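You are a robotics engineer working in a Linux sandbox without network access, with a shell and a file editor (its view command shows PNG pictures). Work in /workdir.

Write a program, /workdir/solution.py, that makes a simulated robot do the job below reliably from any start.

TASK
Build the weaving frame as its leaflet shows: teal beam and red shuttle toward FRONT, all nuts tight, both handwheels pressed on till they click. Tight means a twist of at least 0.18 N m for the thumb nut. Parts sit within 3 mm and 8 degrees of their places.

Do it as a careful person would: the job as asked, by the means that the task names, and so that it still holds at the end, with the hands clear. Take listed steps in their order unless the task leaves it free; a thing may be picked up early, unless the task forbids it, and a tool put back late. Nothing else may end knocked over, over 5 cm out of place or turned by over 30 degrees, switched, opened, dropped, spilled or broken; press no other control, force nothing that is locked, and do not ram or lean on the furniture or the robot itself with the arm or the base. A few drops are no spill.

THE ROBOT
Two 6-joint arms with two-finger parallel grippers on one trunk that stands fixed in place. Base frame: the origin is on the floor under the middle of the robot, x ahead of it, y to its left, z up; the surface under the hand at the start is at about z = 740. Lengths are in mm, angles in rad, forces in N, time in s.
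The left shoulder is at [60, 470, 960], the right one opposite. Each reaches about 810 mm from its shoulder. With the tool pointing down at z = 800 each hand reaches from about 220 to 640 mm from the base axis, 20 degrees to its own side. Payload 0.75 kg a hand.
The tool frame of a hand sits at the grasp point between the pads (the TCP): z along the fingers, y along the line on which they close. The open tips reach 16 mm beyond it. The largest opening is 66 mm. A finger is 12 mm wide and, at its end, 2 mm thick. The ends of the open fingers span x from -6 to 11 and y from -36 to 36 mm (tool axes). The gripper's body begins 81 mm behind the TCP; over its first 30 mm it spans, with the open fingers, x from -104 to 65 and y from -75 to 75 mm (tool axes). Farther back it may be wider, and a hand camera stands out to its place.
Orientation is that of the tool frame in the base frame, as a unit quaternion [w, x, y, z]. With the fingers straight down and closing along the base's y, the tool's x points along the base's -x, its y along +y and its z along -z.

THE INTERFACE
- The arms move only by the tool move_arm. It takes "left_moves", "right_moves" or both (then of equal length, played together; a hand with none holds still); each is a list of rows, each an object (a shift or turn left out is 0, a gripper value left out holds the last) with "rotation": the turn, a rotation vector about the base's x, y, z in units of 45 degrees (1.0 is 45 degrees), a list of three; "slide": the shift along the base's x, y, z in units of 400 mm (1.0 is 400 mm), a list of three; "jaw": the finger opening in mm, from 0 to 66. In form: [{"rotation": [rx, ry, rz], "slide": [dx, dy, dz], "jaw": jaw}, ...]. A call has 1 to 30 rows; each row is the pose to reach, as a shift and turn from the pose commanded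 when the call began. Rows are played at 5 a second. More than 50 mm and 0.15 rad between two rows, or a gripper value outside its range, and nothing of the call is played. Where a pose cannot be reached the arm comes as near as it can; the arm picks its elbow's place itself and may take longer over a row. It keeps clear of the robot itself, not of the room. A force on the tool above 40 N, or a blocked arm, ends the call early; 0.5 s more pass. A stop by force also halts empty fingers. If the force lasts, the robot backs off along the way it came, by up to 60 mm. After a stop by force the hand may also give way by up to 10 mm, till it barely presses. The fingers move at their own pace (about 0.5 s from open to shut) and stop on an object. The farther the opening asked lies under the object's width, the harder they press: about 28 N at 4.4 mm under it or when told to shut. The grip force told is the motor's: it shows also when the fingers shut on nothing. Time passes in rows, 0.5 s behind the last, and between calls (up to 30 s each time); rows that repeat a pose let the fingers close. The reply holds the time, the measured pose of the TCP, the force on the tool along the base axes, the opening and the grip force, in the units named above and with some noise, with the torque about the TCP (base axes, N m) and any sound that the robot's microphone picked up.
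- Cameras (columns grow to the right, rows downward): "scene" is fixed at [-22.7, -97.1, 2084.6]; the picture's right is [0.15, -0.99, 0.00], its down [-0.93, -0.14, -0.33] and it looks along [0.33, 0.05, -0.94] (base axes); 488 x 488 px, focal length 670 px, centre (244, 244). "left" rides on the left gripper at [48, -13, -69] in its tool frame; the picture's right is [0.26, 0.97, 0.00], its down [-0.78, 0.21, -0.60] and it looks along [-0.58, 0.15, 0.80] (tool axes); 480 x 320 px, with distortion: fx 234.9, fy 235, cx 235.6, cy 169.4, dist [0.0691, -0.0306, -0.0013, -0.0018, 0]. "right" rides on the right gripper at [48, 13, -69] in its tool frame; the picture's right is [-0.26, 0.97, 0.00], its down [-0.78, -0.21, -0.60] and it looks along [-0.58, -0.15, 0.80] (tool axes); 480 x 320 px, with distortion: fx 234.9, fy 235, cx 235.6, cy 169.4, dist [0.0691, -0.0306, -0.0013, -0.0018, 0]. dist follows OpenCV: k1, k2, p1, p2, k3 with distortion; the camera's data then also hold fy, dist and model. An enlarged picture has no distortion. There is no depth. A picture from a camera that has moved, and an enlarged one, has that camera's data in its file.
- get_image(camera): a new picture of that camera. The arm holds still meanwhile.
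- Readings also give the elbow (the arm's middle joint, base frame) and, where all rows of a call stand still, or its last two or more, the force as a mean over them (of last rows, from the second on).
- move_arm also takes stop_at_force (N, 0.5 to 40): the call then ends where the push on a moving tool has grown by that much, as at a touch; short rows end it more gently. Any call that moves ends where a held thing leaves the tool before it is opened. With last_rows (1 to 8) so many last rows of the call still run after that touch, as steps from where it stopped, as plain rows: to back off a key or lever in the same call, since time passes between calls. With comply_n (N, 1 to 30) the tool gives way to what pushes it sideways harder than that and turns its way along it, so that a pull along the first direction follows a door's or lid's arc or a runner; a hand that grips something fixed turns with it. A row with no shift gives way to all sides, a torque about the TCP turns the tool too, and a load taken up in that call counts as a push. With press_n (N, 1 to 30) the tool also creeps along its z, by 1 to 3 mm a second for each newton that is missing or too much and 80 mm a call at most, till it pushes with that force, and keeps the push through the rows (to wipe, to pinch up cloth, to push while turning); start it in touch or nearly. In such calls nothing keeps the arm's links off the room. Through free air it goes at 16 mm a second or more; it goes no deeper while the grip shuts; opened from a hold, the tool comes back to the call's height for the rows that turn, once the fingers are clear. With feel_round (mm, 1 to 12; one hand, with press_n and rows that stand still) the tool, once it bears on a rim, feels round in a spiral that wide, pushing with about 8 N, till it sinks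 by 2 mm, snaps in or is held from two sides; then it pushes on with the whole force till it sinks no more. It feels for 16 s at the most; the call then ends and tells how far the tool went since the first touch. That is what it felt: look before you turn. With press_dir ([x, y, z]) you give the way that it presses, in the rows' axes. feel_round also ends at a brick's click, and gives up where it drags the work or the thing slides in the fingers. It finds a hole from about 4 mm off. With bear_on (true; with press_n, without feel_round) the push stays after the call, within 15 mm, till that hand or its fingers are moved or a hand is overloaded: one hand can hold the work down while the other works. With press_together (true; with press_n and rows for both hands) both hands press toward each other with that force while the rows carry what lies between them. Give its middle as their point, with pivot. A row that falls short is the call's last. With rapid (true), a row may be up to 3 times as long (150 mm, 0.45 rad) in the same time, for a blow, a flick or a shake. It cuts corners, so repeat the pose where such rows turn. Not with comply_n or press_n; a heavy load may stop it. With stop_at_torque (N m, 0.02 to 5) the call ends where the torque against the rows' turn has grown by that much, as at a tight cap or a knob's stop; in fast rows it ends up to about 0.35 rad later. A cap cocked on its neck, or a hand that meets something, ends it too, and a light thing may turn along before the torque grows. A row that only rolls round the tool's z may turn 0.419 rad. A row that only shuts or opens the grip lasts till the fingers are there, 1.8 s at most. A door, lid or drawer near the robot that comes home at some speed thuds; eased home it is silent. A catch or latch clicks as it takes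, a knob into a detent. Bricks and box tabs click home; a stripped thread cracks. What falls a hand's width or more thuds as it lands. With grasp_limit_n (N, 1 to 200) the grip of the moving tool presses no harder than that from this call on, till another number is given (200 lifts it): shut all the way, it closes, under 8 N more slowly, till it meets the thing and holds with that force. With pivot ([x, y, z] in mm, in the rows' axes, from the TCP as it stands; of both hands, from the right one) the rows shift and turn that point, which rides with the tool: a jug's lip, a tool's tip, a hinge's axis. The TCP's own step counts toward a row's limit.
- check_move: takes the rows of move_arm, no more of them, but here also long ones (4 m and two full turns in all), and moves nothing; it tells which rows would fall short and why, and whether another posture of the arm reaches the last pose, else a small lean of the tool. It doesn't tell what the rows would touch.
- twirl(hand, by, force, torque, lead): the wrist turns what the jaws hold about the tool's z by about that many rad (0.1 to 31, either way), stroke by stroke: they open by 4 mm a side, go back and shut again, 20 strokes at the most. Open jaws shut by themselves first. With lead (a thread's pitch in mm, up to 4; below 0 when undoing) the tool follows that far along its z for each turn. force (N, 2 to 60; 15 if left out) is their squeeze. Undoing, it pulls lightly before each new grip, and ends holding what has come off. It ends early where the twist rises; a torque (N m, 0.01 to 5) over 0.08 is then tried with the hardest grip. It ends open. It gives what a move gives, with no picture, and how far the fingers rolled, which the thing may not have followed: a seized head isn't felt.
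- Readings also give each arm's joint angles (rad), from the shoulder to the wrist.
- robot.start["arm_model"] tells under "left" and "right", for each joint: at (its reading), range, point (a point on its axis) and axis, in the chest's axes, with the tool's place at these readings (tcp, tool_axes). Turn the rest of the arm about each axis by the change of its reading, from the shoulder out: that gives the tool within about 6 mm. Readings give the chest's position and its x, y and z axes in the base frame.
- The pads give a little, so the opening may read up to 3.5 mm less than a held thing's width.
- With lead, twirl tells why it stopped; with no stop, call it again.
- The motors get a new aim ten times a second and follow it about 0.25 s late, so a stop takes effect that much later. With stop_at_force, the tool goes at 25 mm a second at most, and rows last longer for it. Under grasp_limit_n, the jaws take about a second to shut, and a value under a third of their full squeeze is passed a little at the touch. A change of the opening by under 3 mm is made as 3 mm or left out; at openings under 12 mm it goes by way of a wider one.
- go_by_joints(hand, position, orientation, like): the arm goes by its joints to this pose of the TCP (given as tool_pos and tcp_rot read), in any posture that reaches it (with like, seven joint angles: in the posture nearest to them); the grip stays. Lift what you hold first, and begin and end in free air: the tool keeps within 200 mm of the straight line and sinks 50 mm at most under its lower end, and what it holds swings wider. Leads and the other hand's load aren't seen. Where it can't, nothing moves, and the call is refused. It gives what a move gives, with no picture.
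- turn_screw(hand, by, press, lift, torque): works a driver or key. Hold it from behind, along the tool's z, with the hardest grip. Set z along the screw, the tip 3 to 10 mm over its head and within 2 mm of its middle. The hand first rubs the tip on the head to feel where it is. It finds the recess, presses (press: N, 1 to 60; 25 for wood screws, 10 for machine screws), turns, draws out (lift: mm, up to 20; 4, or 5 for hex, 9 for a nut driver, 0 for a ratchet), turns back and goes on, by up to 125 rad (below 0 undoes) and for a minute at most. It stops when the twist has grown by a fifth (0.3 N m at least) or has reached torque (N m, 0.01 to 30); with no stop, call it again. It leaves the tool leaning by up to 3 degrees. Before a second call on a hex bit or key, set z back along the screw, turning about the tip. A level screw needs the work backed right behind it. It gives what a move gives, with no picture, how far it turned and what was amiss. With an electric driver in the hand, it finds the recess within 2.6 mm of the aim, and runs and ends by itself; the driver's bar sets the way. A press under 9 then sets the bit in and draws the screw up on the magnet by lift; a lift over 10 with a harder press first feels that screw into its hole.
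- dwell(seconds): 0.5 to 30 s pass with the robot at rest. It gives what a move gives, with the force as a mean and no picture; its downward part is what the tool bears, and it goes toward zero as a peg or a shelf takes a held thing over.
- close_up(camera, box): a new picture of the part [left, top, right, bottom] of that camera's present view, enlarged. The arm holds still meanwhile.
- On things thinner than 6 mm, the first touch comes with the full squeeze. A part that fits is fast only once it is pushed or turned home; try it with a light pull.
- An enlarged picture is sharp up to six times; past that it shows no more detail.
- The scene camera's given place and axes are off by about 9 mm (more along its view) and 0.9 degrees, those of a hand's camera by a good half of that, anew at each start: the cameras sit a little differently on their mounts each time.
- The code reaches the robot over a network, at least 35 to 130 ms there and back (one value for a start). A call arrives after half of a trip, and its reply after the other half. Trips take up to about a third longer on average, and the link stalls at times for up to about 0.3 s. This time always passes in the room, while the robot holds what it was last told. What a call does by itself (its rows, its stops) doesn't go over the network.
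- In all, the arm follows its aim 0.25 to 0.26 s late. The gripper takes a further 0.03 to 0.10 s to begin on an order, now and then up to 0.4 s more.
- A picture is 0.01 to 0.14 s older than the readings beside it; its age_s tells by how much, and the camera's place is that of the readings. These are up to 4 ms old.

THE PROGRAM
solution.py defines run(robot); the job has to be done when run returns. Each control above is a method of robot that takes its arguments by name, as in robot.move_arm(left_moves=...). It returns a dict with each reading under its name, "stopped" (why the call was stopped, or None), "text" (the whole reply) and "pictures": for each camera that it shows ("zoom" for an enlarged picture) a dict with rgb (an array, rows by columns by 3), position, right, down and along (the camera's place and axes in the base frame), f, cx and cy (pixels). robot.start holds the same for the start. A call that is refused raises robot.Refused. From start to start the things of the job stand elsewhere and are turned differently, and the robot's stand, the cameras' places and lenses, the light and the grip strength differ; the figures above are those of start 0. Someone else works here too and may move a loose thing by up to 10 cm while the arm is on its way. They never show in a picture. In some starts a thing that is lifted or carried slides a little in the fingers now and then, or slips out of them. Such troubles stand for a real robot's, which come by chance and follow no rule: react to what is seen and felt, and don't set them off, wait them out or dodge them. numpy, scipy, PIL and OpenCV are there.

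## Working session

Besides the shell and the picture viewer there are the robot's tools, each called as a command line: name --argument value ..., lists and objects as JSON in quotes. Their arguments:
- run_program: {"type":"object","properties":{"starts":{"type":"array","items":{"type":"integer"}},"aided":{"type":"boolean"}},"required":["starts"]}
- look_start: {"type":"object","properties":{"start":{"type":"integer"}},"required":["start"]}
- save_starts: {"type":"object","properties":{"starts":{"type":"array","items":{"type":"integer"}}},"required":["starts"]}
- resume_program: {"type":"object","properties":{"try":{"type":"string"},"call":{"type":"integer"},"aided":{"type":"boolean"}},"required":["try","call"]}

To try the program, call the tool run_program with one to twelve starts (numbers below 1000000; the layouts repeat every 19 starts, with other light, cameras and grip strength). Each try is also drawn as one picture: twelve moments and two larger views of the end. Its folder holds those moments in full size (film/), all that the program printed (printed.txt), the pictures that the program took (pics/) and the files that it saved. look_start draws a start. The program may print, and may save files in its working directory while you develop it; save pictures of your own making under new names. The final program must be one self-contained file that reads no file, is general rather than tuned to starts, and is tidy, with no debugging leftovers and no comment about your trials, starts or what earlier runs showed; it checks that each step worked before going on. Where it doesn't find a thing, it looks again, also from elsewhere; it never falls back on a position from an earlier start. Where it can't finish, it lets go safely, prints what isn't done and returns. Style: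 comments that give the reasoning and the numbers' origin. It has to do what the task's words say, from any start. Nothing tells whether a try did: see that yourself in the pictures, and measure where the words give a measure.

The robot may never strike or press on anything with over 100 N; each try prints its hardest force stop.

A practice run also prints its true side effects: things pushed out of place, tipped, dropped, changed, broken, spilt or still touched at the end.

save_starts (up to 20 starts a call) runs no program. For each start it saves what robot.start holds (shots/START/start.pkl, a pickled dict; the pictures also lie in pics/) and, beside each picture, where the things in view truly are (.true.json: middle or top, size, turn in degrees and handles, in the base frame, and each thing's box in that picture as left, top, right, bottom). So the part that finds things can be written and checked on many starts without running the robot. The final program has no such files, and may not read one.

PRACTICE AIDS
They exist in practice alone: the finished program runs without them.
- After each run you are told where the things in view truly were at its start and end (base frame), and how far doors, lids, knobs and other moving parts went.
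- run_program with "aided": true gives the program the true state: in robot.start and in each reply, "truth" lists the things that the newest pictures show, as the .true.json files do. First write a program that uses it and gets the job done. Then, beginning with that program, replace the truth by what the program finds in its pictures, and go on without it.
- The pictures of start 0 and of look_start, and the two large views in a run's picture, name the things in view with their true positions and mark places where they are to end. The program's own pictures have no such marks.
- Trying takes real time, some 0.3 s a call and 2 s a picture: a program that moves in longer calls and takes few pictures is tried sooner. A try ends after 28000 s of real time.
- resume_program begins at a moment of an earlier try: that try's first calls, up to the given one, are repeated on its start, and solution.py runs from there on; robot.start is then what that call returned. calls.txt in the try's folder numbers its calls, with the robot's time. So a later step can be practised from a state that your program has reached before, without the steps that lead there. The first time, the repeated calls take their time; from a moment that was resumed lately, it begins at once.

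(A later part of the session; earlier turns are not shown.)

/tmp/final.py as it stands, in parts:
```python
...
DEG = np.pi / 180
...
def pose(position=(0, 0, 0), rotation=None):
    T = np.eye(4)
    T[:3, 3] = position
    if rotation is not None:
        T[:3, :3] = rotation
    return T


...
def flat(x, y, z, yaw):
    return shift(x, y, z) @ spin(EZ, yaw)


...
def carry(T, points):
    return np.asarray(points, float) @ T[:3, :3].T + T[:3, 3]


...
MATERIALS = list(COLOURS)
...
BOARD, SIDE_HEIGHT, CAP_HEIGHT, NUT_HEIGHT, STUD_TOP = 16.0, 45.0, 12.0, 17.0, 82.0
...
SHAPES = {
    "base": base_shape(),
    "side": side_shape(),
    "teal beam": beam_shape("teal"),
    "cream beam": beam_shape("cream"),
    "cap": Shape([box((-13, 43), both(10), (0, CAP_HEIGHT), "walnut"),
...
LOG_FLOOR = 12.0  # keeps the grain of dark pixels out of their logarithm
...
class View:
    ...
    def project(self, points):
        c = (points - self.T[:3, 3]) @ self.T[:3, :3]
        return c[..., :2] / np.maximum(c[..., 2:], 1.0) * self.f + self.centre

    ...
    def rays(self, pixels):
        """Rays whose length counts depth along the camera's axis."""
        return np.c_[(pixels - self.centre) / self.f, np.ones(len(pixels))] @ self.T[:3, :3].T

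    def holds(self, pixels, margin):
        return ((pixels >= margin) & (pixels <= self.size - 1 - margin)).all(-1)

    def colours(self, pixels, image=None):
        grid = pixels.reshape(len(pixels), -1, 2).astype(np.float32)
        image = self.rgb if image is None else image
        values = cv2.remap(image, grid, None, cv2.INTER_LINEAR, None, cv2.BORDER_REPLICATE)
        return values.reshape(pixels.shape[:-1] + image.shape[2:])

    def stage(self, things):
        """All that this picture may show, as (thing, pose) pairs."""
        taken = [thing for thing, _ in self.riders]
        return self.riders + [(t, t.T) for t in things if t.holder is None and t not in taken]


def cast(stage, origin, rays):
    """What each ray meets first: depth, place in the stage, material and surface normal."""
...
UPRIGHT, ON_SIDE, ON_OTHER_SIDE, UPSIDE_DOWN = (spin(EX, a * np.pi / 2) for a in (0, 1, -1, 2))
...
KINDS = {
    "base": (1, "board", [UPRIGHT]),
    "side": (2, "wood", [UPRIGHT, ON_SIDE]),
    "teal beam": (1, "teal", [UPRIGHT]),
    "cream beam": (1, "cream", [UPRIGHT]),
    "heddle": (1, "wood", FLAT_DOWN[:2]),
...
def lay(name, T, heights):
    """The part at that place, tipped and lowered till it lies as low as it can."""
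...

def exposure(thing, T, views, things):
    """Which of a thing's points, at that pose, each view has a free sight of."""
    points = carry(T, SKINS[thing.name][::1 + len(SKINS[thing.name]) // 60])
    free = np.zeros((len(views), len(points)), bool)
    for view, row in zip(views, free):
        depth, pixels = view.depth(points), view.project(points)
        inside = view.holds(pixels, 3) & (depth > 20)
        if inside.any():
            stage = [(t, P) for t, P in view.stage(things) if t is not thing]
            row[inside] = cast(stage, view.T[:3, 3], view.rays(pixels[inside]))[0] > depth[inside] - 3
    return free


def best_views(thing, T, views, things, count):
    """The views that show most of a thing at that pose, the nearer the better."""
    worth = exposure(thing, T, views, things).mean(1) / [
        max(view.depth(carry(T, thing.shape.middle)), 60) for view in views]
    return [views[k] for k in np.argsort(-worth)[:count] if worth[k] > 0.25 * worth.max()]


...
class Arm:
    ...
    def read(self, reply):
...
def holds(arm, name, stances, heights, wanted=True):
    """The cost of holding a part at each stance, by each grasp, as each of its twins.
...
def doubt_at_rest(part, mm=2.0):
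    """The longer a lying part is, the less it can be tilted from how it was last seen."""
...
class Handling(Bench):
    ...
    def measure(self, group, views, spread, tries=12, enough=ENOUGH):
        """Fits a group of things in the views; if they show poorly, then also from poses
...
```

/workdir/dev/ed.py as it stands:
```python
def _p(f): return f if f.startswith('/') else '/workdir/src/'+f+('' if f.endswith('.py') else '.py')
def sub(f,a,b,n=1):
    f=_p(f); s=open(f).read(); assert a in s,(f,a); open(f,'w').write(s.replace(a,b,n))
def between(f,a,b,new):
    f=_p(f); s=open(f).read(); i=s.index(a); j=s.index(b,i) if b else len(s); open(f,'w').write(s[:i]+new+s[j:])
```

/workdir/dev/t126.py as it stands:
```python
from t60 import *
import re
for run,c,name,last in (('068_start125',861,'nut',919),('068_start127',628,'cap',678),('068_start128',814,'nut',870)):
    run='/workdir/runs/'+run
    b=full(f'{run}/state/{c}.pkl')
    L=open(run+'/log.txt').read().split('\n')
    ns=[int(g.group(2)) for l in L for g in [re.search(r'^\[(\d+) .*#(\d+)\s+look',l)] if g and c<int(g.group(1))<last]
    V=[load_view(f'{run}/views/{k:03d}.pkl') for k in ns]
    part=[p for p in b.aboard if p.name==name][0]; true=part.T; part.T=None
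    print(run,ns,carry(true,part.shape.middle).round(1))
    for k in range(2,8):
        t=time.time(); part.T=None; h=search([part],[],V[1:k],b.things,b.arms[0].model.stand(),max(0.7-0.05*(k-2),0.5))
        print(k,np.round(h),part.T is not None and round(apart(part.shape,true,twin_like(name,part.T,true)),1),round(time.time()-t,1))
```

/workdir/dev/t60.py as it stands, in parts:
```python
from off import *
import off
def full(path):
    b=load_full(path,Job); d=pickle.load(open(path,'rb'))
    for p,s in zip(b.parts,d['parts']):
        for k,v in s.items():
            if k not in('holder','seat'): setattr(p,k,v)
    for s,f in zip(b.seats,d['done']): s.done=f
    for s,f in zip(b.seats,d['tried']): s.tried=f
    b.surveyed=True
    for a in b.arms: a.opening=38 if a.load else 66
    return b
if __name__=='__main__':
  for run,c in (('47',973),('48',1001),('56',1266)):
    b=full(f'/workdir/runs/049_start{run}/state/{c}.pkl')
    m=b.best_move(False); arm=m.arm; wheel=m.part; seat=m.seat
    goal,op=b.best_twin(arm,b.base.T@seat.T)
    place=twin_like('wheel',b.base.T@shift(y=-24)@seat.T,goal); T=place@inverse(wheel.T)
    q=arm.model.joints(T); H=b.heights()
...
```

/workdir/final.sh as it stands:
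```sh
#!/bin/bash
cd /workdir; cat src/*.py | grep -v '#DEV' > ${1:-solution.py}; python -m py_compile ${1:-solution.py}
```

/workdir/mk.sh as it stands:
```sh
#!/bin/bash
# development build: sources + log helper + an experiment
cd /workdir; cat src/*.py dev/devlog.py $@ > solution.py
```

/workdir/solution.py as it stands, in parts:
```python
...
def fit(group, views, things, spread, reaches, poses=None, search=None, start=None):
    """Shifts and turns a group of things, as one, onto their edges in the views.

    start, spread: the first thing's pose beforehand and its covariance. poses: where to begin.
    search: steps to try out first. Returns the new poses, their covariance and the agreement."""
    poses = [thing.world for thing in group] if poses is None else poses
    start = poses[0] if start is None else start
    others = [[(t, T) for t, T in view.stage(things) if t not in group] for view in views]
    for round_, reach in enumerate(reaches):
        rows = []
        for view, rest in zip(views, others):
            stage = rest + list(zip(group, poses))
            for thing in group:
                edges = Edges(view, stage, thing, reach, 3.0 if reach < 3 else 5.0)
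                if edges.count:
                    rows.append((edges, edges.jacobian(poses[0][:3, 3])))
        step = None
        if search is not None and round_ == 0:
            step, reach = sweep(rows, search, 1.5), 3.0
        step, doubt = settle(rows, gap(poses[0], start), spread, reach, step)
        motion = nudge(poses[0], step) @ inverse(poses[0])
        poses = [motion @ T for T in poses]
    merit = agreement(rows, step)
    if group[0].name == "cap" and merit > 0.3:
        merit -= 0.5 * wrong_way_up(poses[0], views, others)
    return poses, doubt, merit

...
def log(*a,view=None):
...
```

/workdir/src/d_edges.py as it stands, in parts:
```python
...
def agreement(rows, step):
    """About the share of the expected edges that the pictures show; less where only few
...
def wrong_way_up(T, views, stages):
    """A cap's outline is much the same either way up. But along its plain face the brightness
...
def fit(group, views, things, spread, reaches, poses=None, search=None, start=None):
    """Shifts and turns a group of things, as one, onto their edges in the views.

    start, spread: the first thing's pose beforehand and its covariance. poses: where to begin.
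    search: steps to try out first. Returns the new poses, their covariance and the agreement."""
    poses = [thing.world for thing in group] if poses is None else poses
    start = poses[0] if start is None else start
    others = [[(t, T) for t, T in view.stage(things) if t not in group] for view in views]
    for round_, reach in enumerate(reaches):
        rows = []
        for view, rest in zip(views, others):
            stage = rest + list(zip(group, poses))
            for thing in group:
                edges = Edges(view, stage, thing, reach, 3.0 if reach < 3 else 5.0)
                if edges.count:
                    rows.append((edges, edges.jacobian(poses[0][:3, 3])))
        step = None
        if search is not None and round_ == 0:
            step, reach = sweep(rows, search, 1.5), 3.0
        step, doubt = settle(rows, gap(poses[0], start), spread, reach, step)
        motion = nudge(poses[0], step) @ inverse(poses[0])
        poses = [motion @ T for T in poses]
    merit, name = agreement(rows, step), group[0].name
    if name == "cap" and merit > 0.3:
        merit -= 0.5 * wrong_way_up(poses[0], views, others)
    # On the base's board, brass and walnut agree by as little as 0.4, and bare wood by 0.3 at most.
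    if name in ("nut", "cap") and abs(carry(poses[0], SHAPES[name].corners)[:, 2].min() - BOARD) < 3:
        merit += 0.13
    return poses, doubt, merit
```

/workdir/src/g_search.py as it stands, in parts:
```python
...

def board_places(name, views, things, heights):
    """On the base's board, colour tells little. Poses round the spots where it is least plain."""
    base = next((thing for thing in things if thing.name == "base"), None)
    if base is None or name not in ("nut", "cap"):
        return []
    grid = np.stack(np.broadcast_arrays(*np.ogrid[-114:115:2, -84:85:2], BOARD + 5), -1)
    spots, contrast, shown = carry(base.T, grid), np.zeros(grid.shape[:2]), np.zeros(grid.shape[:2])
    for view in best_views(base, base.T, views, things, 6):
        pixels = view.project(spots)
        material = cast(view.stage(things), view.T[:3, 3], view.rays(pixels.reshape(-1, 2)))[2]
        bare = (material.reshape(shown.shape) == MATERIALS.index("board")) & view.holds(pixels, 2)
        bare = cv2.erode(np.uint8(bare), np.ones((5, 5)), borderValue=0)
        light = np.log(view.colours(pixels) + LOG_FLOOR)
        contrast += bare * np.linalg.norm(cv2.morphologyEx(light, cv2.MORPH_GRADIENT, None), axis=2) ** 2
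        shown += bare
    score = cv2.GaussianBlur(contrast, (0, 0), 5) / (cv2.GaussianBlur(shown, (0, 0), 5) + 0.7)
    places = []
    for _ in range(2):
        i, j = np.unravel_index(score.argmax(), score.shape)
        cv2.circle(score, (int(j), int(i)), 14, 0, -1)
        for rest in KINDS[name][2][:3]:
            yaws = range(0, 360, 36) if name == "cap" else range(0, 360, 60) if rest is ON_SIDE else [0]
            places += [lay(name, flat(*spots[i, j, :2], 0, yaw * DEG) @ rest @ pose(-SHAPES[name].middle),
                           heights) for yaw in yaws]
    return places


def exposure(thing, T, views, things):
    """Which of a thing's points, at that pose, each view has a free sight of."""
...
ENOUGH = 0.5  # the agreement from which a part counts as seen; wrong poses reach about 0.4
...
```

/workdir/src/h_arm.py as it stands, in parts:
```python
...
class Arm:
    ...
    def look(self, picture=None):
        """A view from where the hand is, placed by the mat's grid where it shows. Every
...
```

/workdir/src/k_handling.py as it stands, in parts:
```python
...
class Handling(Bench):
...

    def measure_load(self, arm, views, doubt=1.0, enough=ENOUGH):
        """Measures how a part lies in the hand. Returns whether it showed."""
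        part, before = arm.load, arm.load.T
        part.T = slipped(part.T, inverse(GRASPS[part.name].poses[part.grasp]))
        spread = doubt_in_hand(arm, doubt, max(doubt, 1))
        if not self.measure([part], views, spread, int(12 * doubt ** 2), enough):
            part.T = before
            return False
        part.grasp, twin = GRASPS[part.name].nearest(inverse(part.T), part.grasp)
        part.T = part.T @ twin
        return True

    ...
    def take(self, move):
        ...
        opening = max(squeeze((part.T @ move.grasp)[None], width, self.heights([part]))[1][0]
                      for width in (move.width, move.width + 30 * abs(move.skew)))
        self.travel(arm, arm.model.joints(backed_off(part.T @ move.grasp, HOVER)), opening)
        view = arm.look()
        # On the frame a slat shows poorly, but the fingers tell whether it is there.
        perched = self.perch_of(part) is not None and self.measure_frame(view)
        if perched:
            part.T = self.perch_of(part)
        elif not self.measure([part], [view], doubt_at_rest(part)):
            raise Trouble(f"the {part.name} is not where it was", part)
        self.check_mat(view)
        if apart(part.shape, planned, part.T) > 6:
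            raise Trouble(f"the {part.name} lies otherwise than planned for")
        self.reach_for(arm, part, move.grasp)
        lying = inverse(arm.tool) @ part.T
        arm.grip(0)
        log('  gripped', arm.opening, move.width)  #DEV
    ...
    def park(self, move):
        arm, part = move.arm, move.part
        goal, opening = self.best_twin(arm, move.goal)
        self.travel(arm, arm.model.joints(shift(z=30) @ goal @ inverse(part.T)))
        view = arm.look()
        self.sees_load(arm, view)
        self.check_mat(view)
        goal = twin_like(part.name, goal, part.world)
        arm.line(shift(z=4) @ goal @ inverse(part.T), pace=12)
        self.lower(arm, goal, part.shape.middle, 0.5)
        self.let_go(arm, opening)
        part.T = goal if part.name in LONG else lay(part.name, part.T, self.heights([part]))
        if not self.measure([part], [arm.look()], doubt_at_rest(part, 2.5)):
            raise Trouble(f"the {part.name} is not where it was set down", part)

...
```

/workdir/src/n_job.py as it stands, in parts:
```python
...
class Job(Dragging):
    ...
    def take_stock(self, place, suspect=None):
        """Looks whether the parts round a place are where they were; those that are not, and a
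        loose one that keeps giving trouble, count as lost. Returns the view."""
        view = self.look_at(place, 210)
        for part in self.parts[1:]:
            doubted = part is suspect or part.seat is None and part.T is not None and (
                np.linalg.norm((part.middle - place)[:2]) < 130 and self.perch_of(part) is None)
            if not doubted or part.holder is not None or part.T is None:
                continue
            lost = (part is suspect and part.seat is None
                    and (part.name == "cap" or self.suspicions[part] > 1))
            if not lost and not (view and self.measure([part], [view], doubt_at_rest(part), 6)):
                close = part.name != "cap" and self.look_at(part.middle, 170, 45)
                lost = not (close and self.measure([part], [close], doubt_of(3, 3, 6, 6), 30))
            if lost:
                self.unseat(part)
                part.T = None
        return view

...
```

```bash
cd /workdir/dev; cat > /tmp/x.py <<'EOF'
from ed import *
sub('d_edges','''    merit, name = agreement(rows, step), group[0].name
    if name == "cap" and merit > 0.3:
        merit -= 0.5 * wrong_way_up(poses[0], views, others)
    # On the base's board, brass and walnut agree by as little as 0.4, and bare wood by 0.3 at most.
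    if name in ("nut", "cap") and abs(carry(poses[0], SHAPES[name].corners)[:, 2].min() - BOARD) < 3:
        merit += 0.13
''','''    merit = agreement(rows, step)
    if group[0].name == "cap" and merit > 0.3:
        merit -= 0.5 * wrong_way_up(poses[0], views, others)
''')
sub('g_search','np.ogrid[-114:115:2, -84:85:2]','np.ogrid[-100:101:2, -60:61:2]')
sub('k_handling','''    def measure_load(self, arm, views, doubt=1.0''','''    def measure_lying(self, part, view, mm=2.0, tries=12):
        """On the base's board, brass and walnut agree by as little as 0.4, but where they are not,
        by 0.34 at most."""
        on_board = abs(carry(part.T, part.shape.corners)[:, 2].min() - BOARD) < 3
        enough = 0.36 if on_board and part.name in ("nut", "cap") else ENOUGH
        return self.measure([part], [view], doubt_at_rest(part, mm), tries, enough)

    def measure_load(self, arm, views, doubt=1.0''')
sub('k_handling','elif not self.measure([part], [view], doubt_at_rest(part)):','elif not self.measure_lying(part, view):')
sub('k_handling','if not self.measure([part], [arm.look()], doubt_at_rest(part, 2.5)):','if not self.measure_lying(part, arm.look(), 2.5):')
sub('n_job','not (view and self.measure([part], [view], doubt_at_rest(part), 6)):','not (view and self.measure_lying(part, view, tries=6)):')
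EOF
PYTHONPATH=. python /tmp/x.py; (python t127.py 0 > /tmp/a.txt 2>&1 &) ; python t126.py | grep -v "^found"; python t127.py 1 | grep -oE "start[0-9]+|'[^']*\[[^']*'" | tr '\n' ' '; sleep 3; grep -oE "start[0-9]+|'[^']*\[[^']*'" /tmp/a.txt | tr '\n' ' '; grep -n "self.measure(" ../src/*.py
```

```text
/workdir/runs/068_start125 [135, 136, 137, 138, 139, 140, 141, 142, 143, 144, 145, 146, 147, 148, 149, 150, 151, 152, 153] [-68.1   8.   24.6]
2 [[-69.   8.  24.]
 [-69.   8.  24.]] False 1.1
3 [] 1.3 1.3
4 [] 1.2 1.7
5 [] 1.2 2.0
6 [] 1.2 2.1
7 [] 1.3 2.6
/workdir/runs/068_start127 [101, 102, 103, 104, 105, 106, 107, 108, 109, 110, 111, 112, 113, 114, 115, 116, 117, 118, 119, 120] [-78.3  90.9  26.7]
2 [[-79.  93.  24.]
 [-78.  91.  27.]
 [-78.  93.  25.]
 [-79.  93.  25.]] False 3.3
3 [[-78.  93.  26.]
 [-82.  93.  24.]] False 4.9
4 [] 5.3 4.9
5 [] 5.3 10.0
6 [] 5.3 6.1
7 [] 5.3 6.2
/workdir/runs/068_start128 [129, 130, 131, 132, 133, 134, 135, 136, 137, 138, 139, 140, 141, 142, 143, 144, 145, 146, 147] [-39.5 -14.2  24.3]
2 [] 1.0 0.9
3 [] 0.9 1.3
4 [] 1.1 1.5
5 [] 1.1 1.6
6 [] 1.1 1.9
7 [] 1.1 1.8
start113 '732/3 cap 0.82[-61. -29.  78.]' start115 start117 '722/6 cap 0.67[-98.  35.  95.]' start119 start121 '822/1 cap 0.55[-51.  64.  81.]' start123 start125 start127 '724/6 cap 0.69[15.  1. 25.]' start129 start131 '674/6 cap 0.48[11. 70. 64.]' start133 start135 '679/6 cap 0.80[-105.  -41.   87.]' start112 start114 '467/1 nut 0.52[-38.  60.  70.]' start116 start118 start120 '403/6 nut 0.50[-38.  57.  70.]' '403/6 cap 0.57[39. 33. 66.]' start122 '537/6 cap 0.80[-95.  60.  80.]' start124 '965/6 nut 0.53[ 8.  7. 24.]' start126 start128 start130 start132 '430/5 nut 0.48[-22. -63.  70.]' start134 '320/6 cap 0.54[ 92. -63.  80.]' ../src/k_handling.py:166:        return self.measure([part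], [view], doubt_at_rest(part, mm), tries, enough)
../src/k_handling.py:173:        if not self.measure([part], views, spread, int(12 * doubt ** 2), enough):
../src/k_handling.py:196:        return self.measure(self.frame, [view], doubt_of(0.7, 0.15, 0.04, 0.3), 0, enough=0.4)
../src/k_handling.py:378:            self.measure([part], views[:1], doubt_in_hand(arm, 1, 0.4), enough=max(still + 0.02, 0.6))
../src/k_handling.py:525:        shows = self.measure([part], views, doubt_at_rest(part, 1.2) + doubt_of(0, 1.3, 0, 0))
../src/l_fastening.py:119:        shows = self.measure([nut], [view], doubt_of(1, 1.5, 0.3, 0.3), 4)
../src/m_dragging.py:310:        self.measure(self.frame, [arm.look()], doubt_of(2, 0.15, 0.04, 2))
../src/n_job.py:199:                lost = not (close and self.measure([part], [close], doubt_of(3, 3, 6, 6), 30))
```

```bash
cd /workdir/dev; cat > /tmp/x.py <<'EOF'
from ed import *
between('g_search','def board_places(','def exposure(','''def board_places(name, views, things, heights):
    """On the base's board, colour tells little. Poses round the two spots where it is least plain."""
    base = next((thing for thing in things if thing.name == "base"), None)
    if base is None or name not in ("nut", "cap"):
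        return []
    spots = carry(base.T, np.stack(np.broadcast_arrays(*np.ogrid[-100:101:2, -60:61:2], BOARD + 5), -1))
    contrast, shown = np.zeros((2, *spots.shape[:2]))
    for view in best_views(base, base.T, views, things, 6):
        pixels = view.project(spots)
        material = cast(view.stage(things), view.T[:3, 3], view.rays(pixels.reshape(-1, 2)))[2]
        bare = (material.reshape(shown.shape) == MATERIALS.index("board")) & view.holds(pixels, 2)
        bare = cv2.erode(np.uint8(bare), np.ones((5, 5)), borderValue=0)
        slope = cv2.morphologyEx(np.log(view.colours(pixels) + LOG_FLOOR), cv2.MORPH_GRADIENT, None)
        contrast += bare * (slope ** 2).sum(2)
        shown += bare
    score = cv2.GaussianBlur(contrast, (0, 0), 5) / (cv2.GaussianBlur(shown, (0, 0), 5) + 0.7)
    middle, places = SHAPES[name].middle, []
    for _ in range(2):
        i, j = np.unravel_index(score.argmax(), score.shape)
        cv2.circle(score, (int(j), int(i)), 14, 0, -1)
        for rest in KINDS[name][2][:3]:
            yaws = range(0, 360, 36 if name == "cap" else 60 if rest is ON_SIDE else 360)
            places += [lay(name, flat(*spots[i, j, :2], 0, yaw * DEG) @ rest @ pose(-middle), heights)
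                       for yaw in yaws]
    return [T for T in places if carry(T, middle)[2] < BOARD + 16]


''')
EOF
PYTHONPATH=. python /tmp/x.py; python t126.py | grep -E "^[0-9/]"; cd ..; ./final.sh /tmp/final.py; python dev/unused.py /tmp/final.py; awk 'length>104' /tmp/final.py; ./mk.sh; rm -rf dev/src_bak10; cp -r src dev/src_bak10; python -c "import ast;ast.parse(open('solution.py').read())"
```

```text
/workdir/runs/068_start125 [135, 136, 137, 138, 139, 140, 141, 142, 143, 144, 145, 146, 147, 148, 149, 150, 151, 152, 153] [-68.1   8.   24.6]
2 [[-69.   8.  24.]
3 [] 1.3 1.4
4 [] 1.2 1.9
5 [] 1.2 2.2
6 [] 1.2 2.3
7 [] 1.3 3.1
/workdir/runs/068_start127 [101, 102, 103, 104, 105, 106, 107, 108, 109, 110, 111, 112, 113, 114, 115, 116, 117, 118, 119, 120] [-78.3  90.9  26.7]
2 [[-79.  93.  24.]
3 [[-78.  93.  26.]
4 [] 5.3 5.6
5 [] 5.3 10.9
6 [] 5.3 6.8
7 [] 5.3 6.7
/workdir/runs/068_start128 [129, 130, 131, 132, 133, 134, 135, 136, 137, 138, 139, 140, 141, 142, 143, 144, 145, 146, 147] [-39.5 -14.2  24.3]
2 [] 1.0 0.6
3 [] 0.9 0.8
4 [] 1.1 0.9
5 [] 1.1 1.1
6 [] 1.1 1.2
7 [] 1.1 1.8
unused ['_', 'run']
undefined {'refusal'}
```

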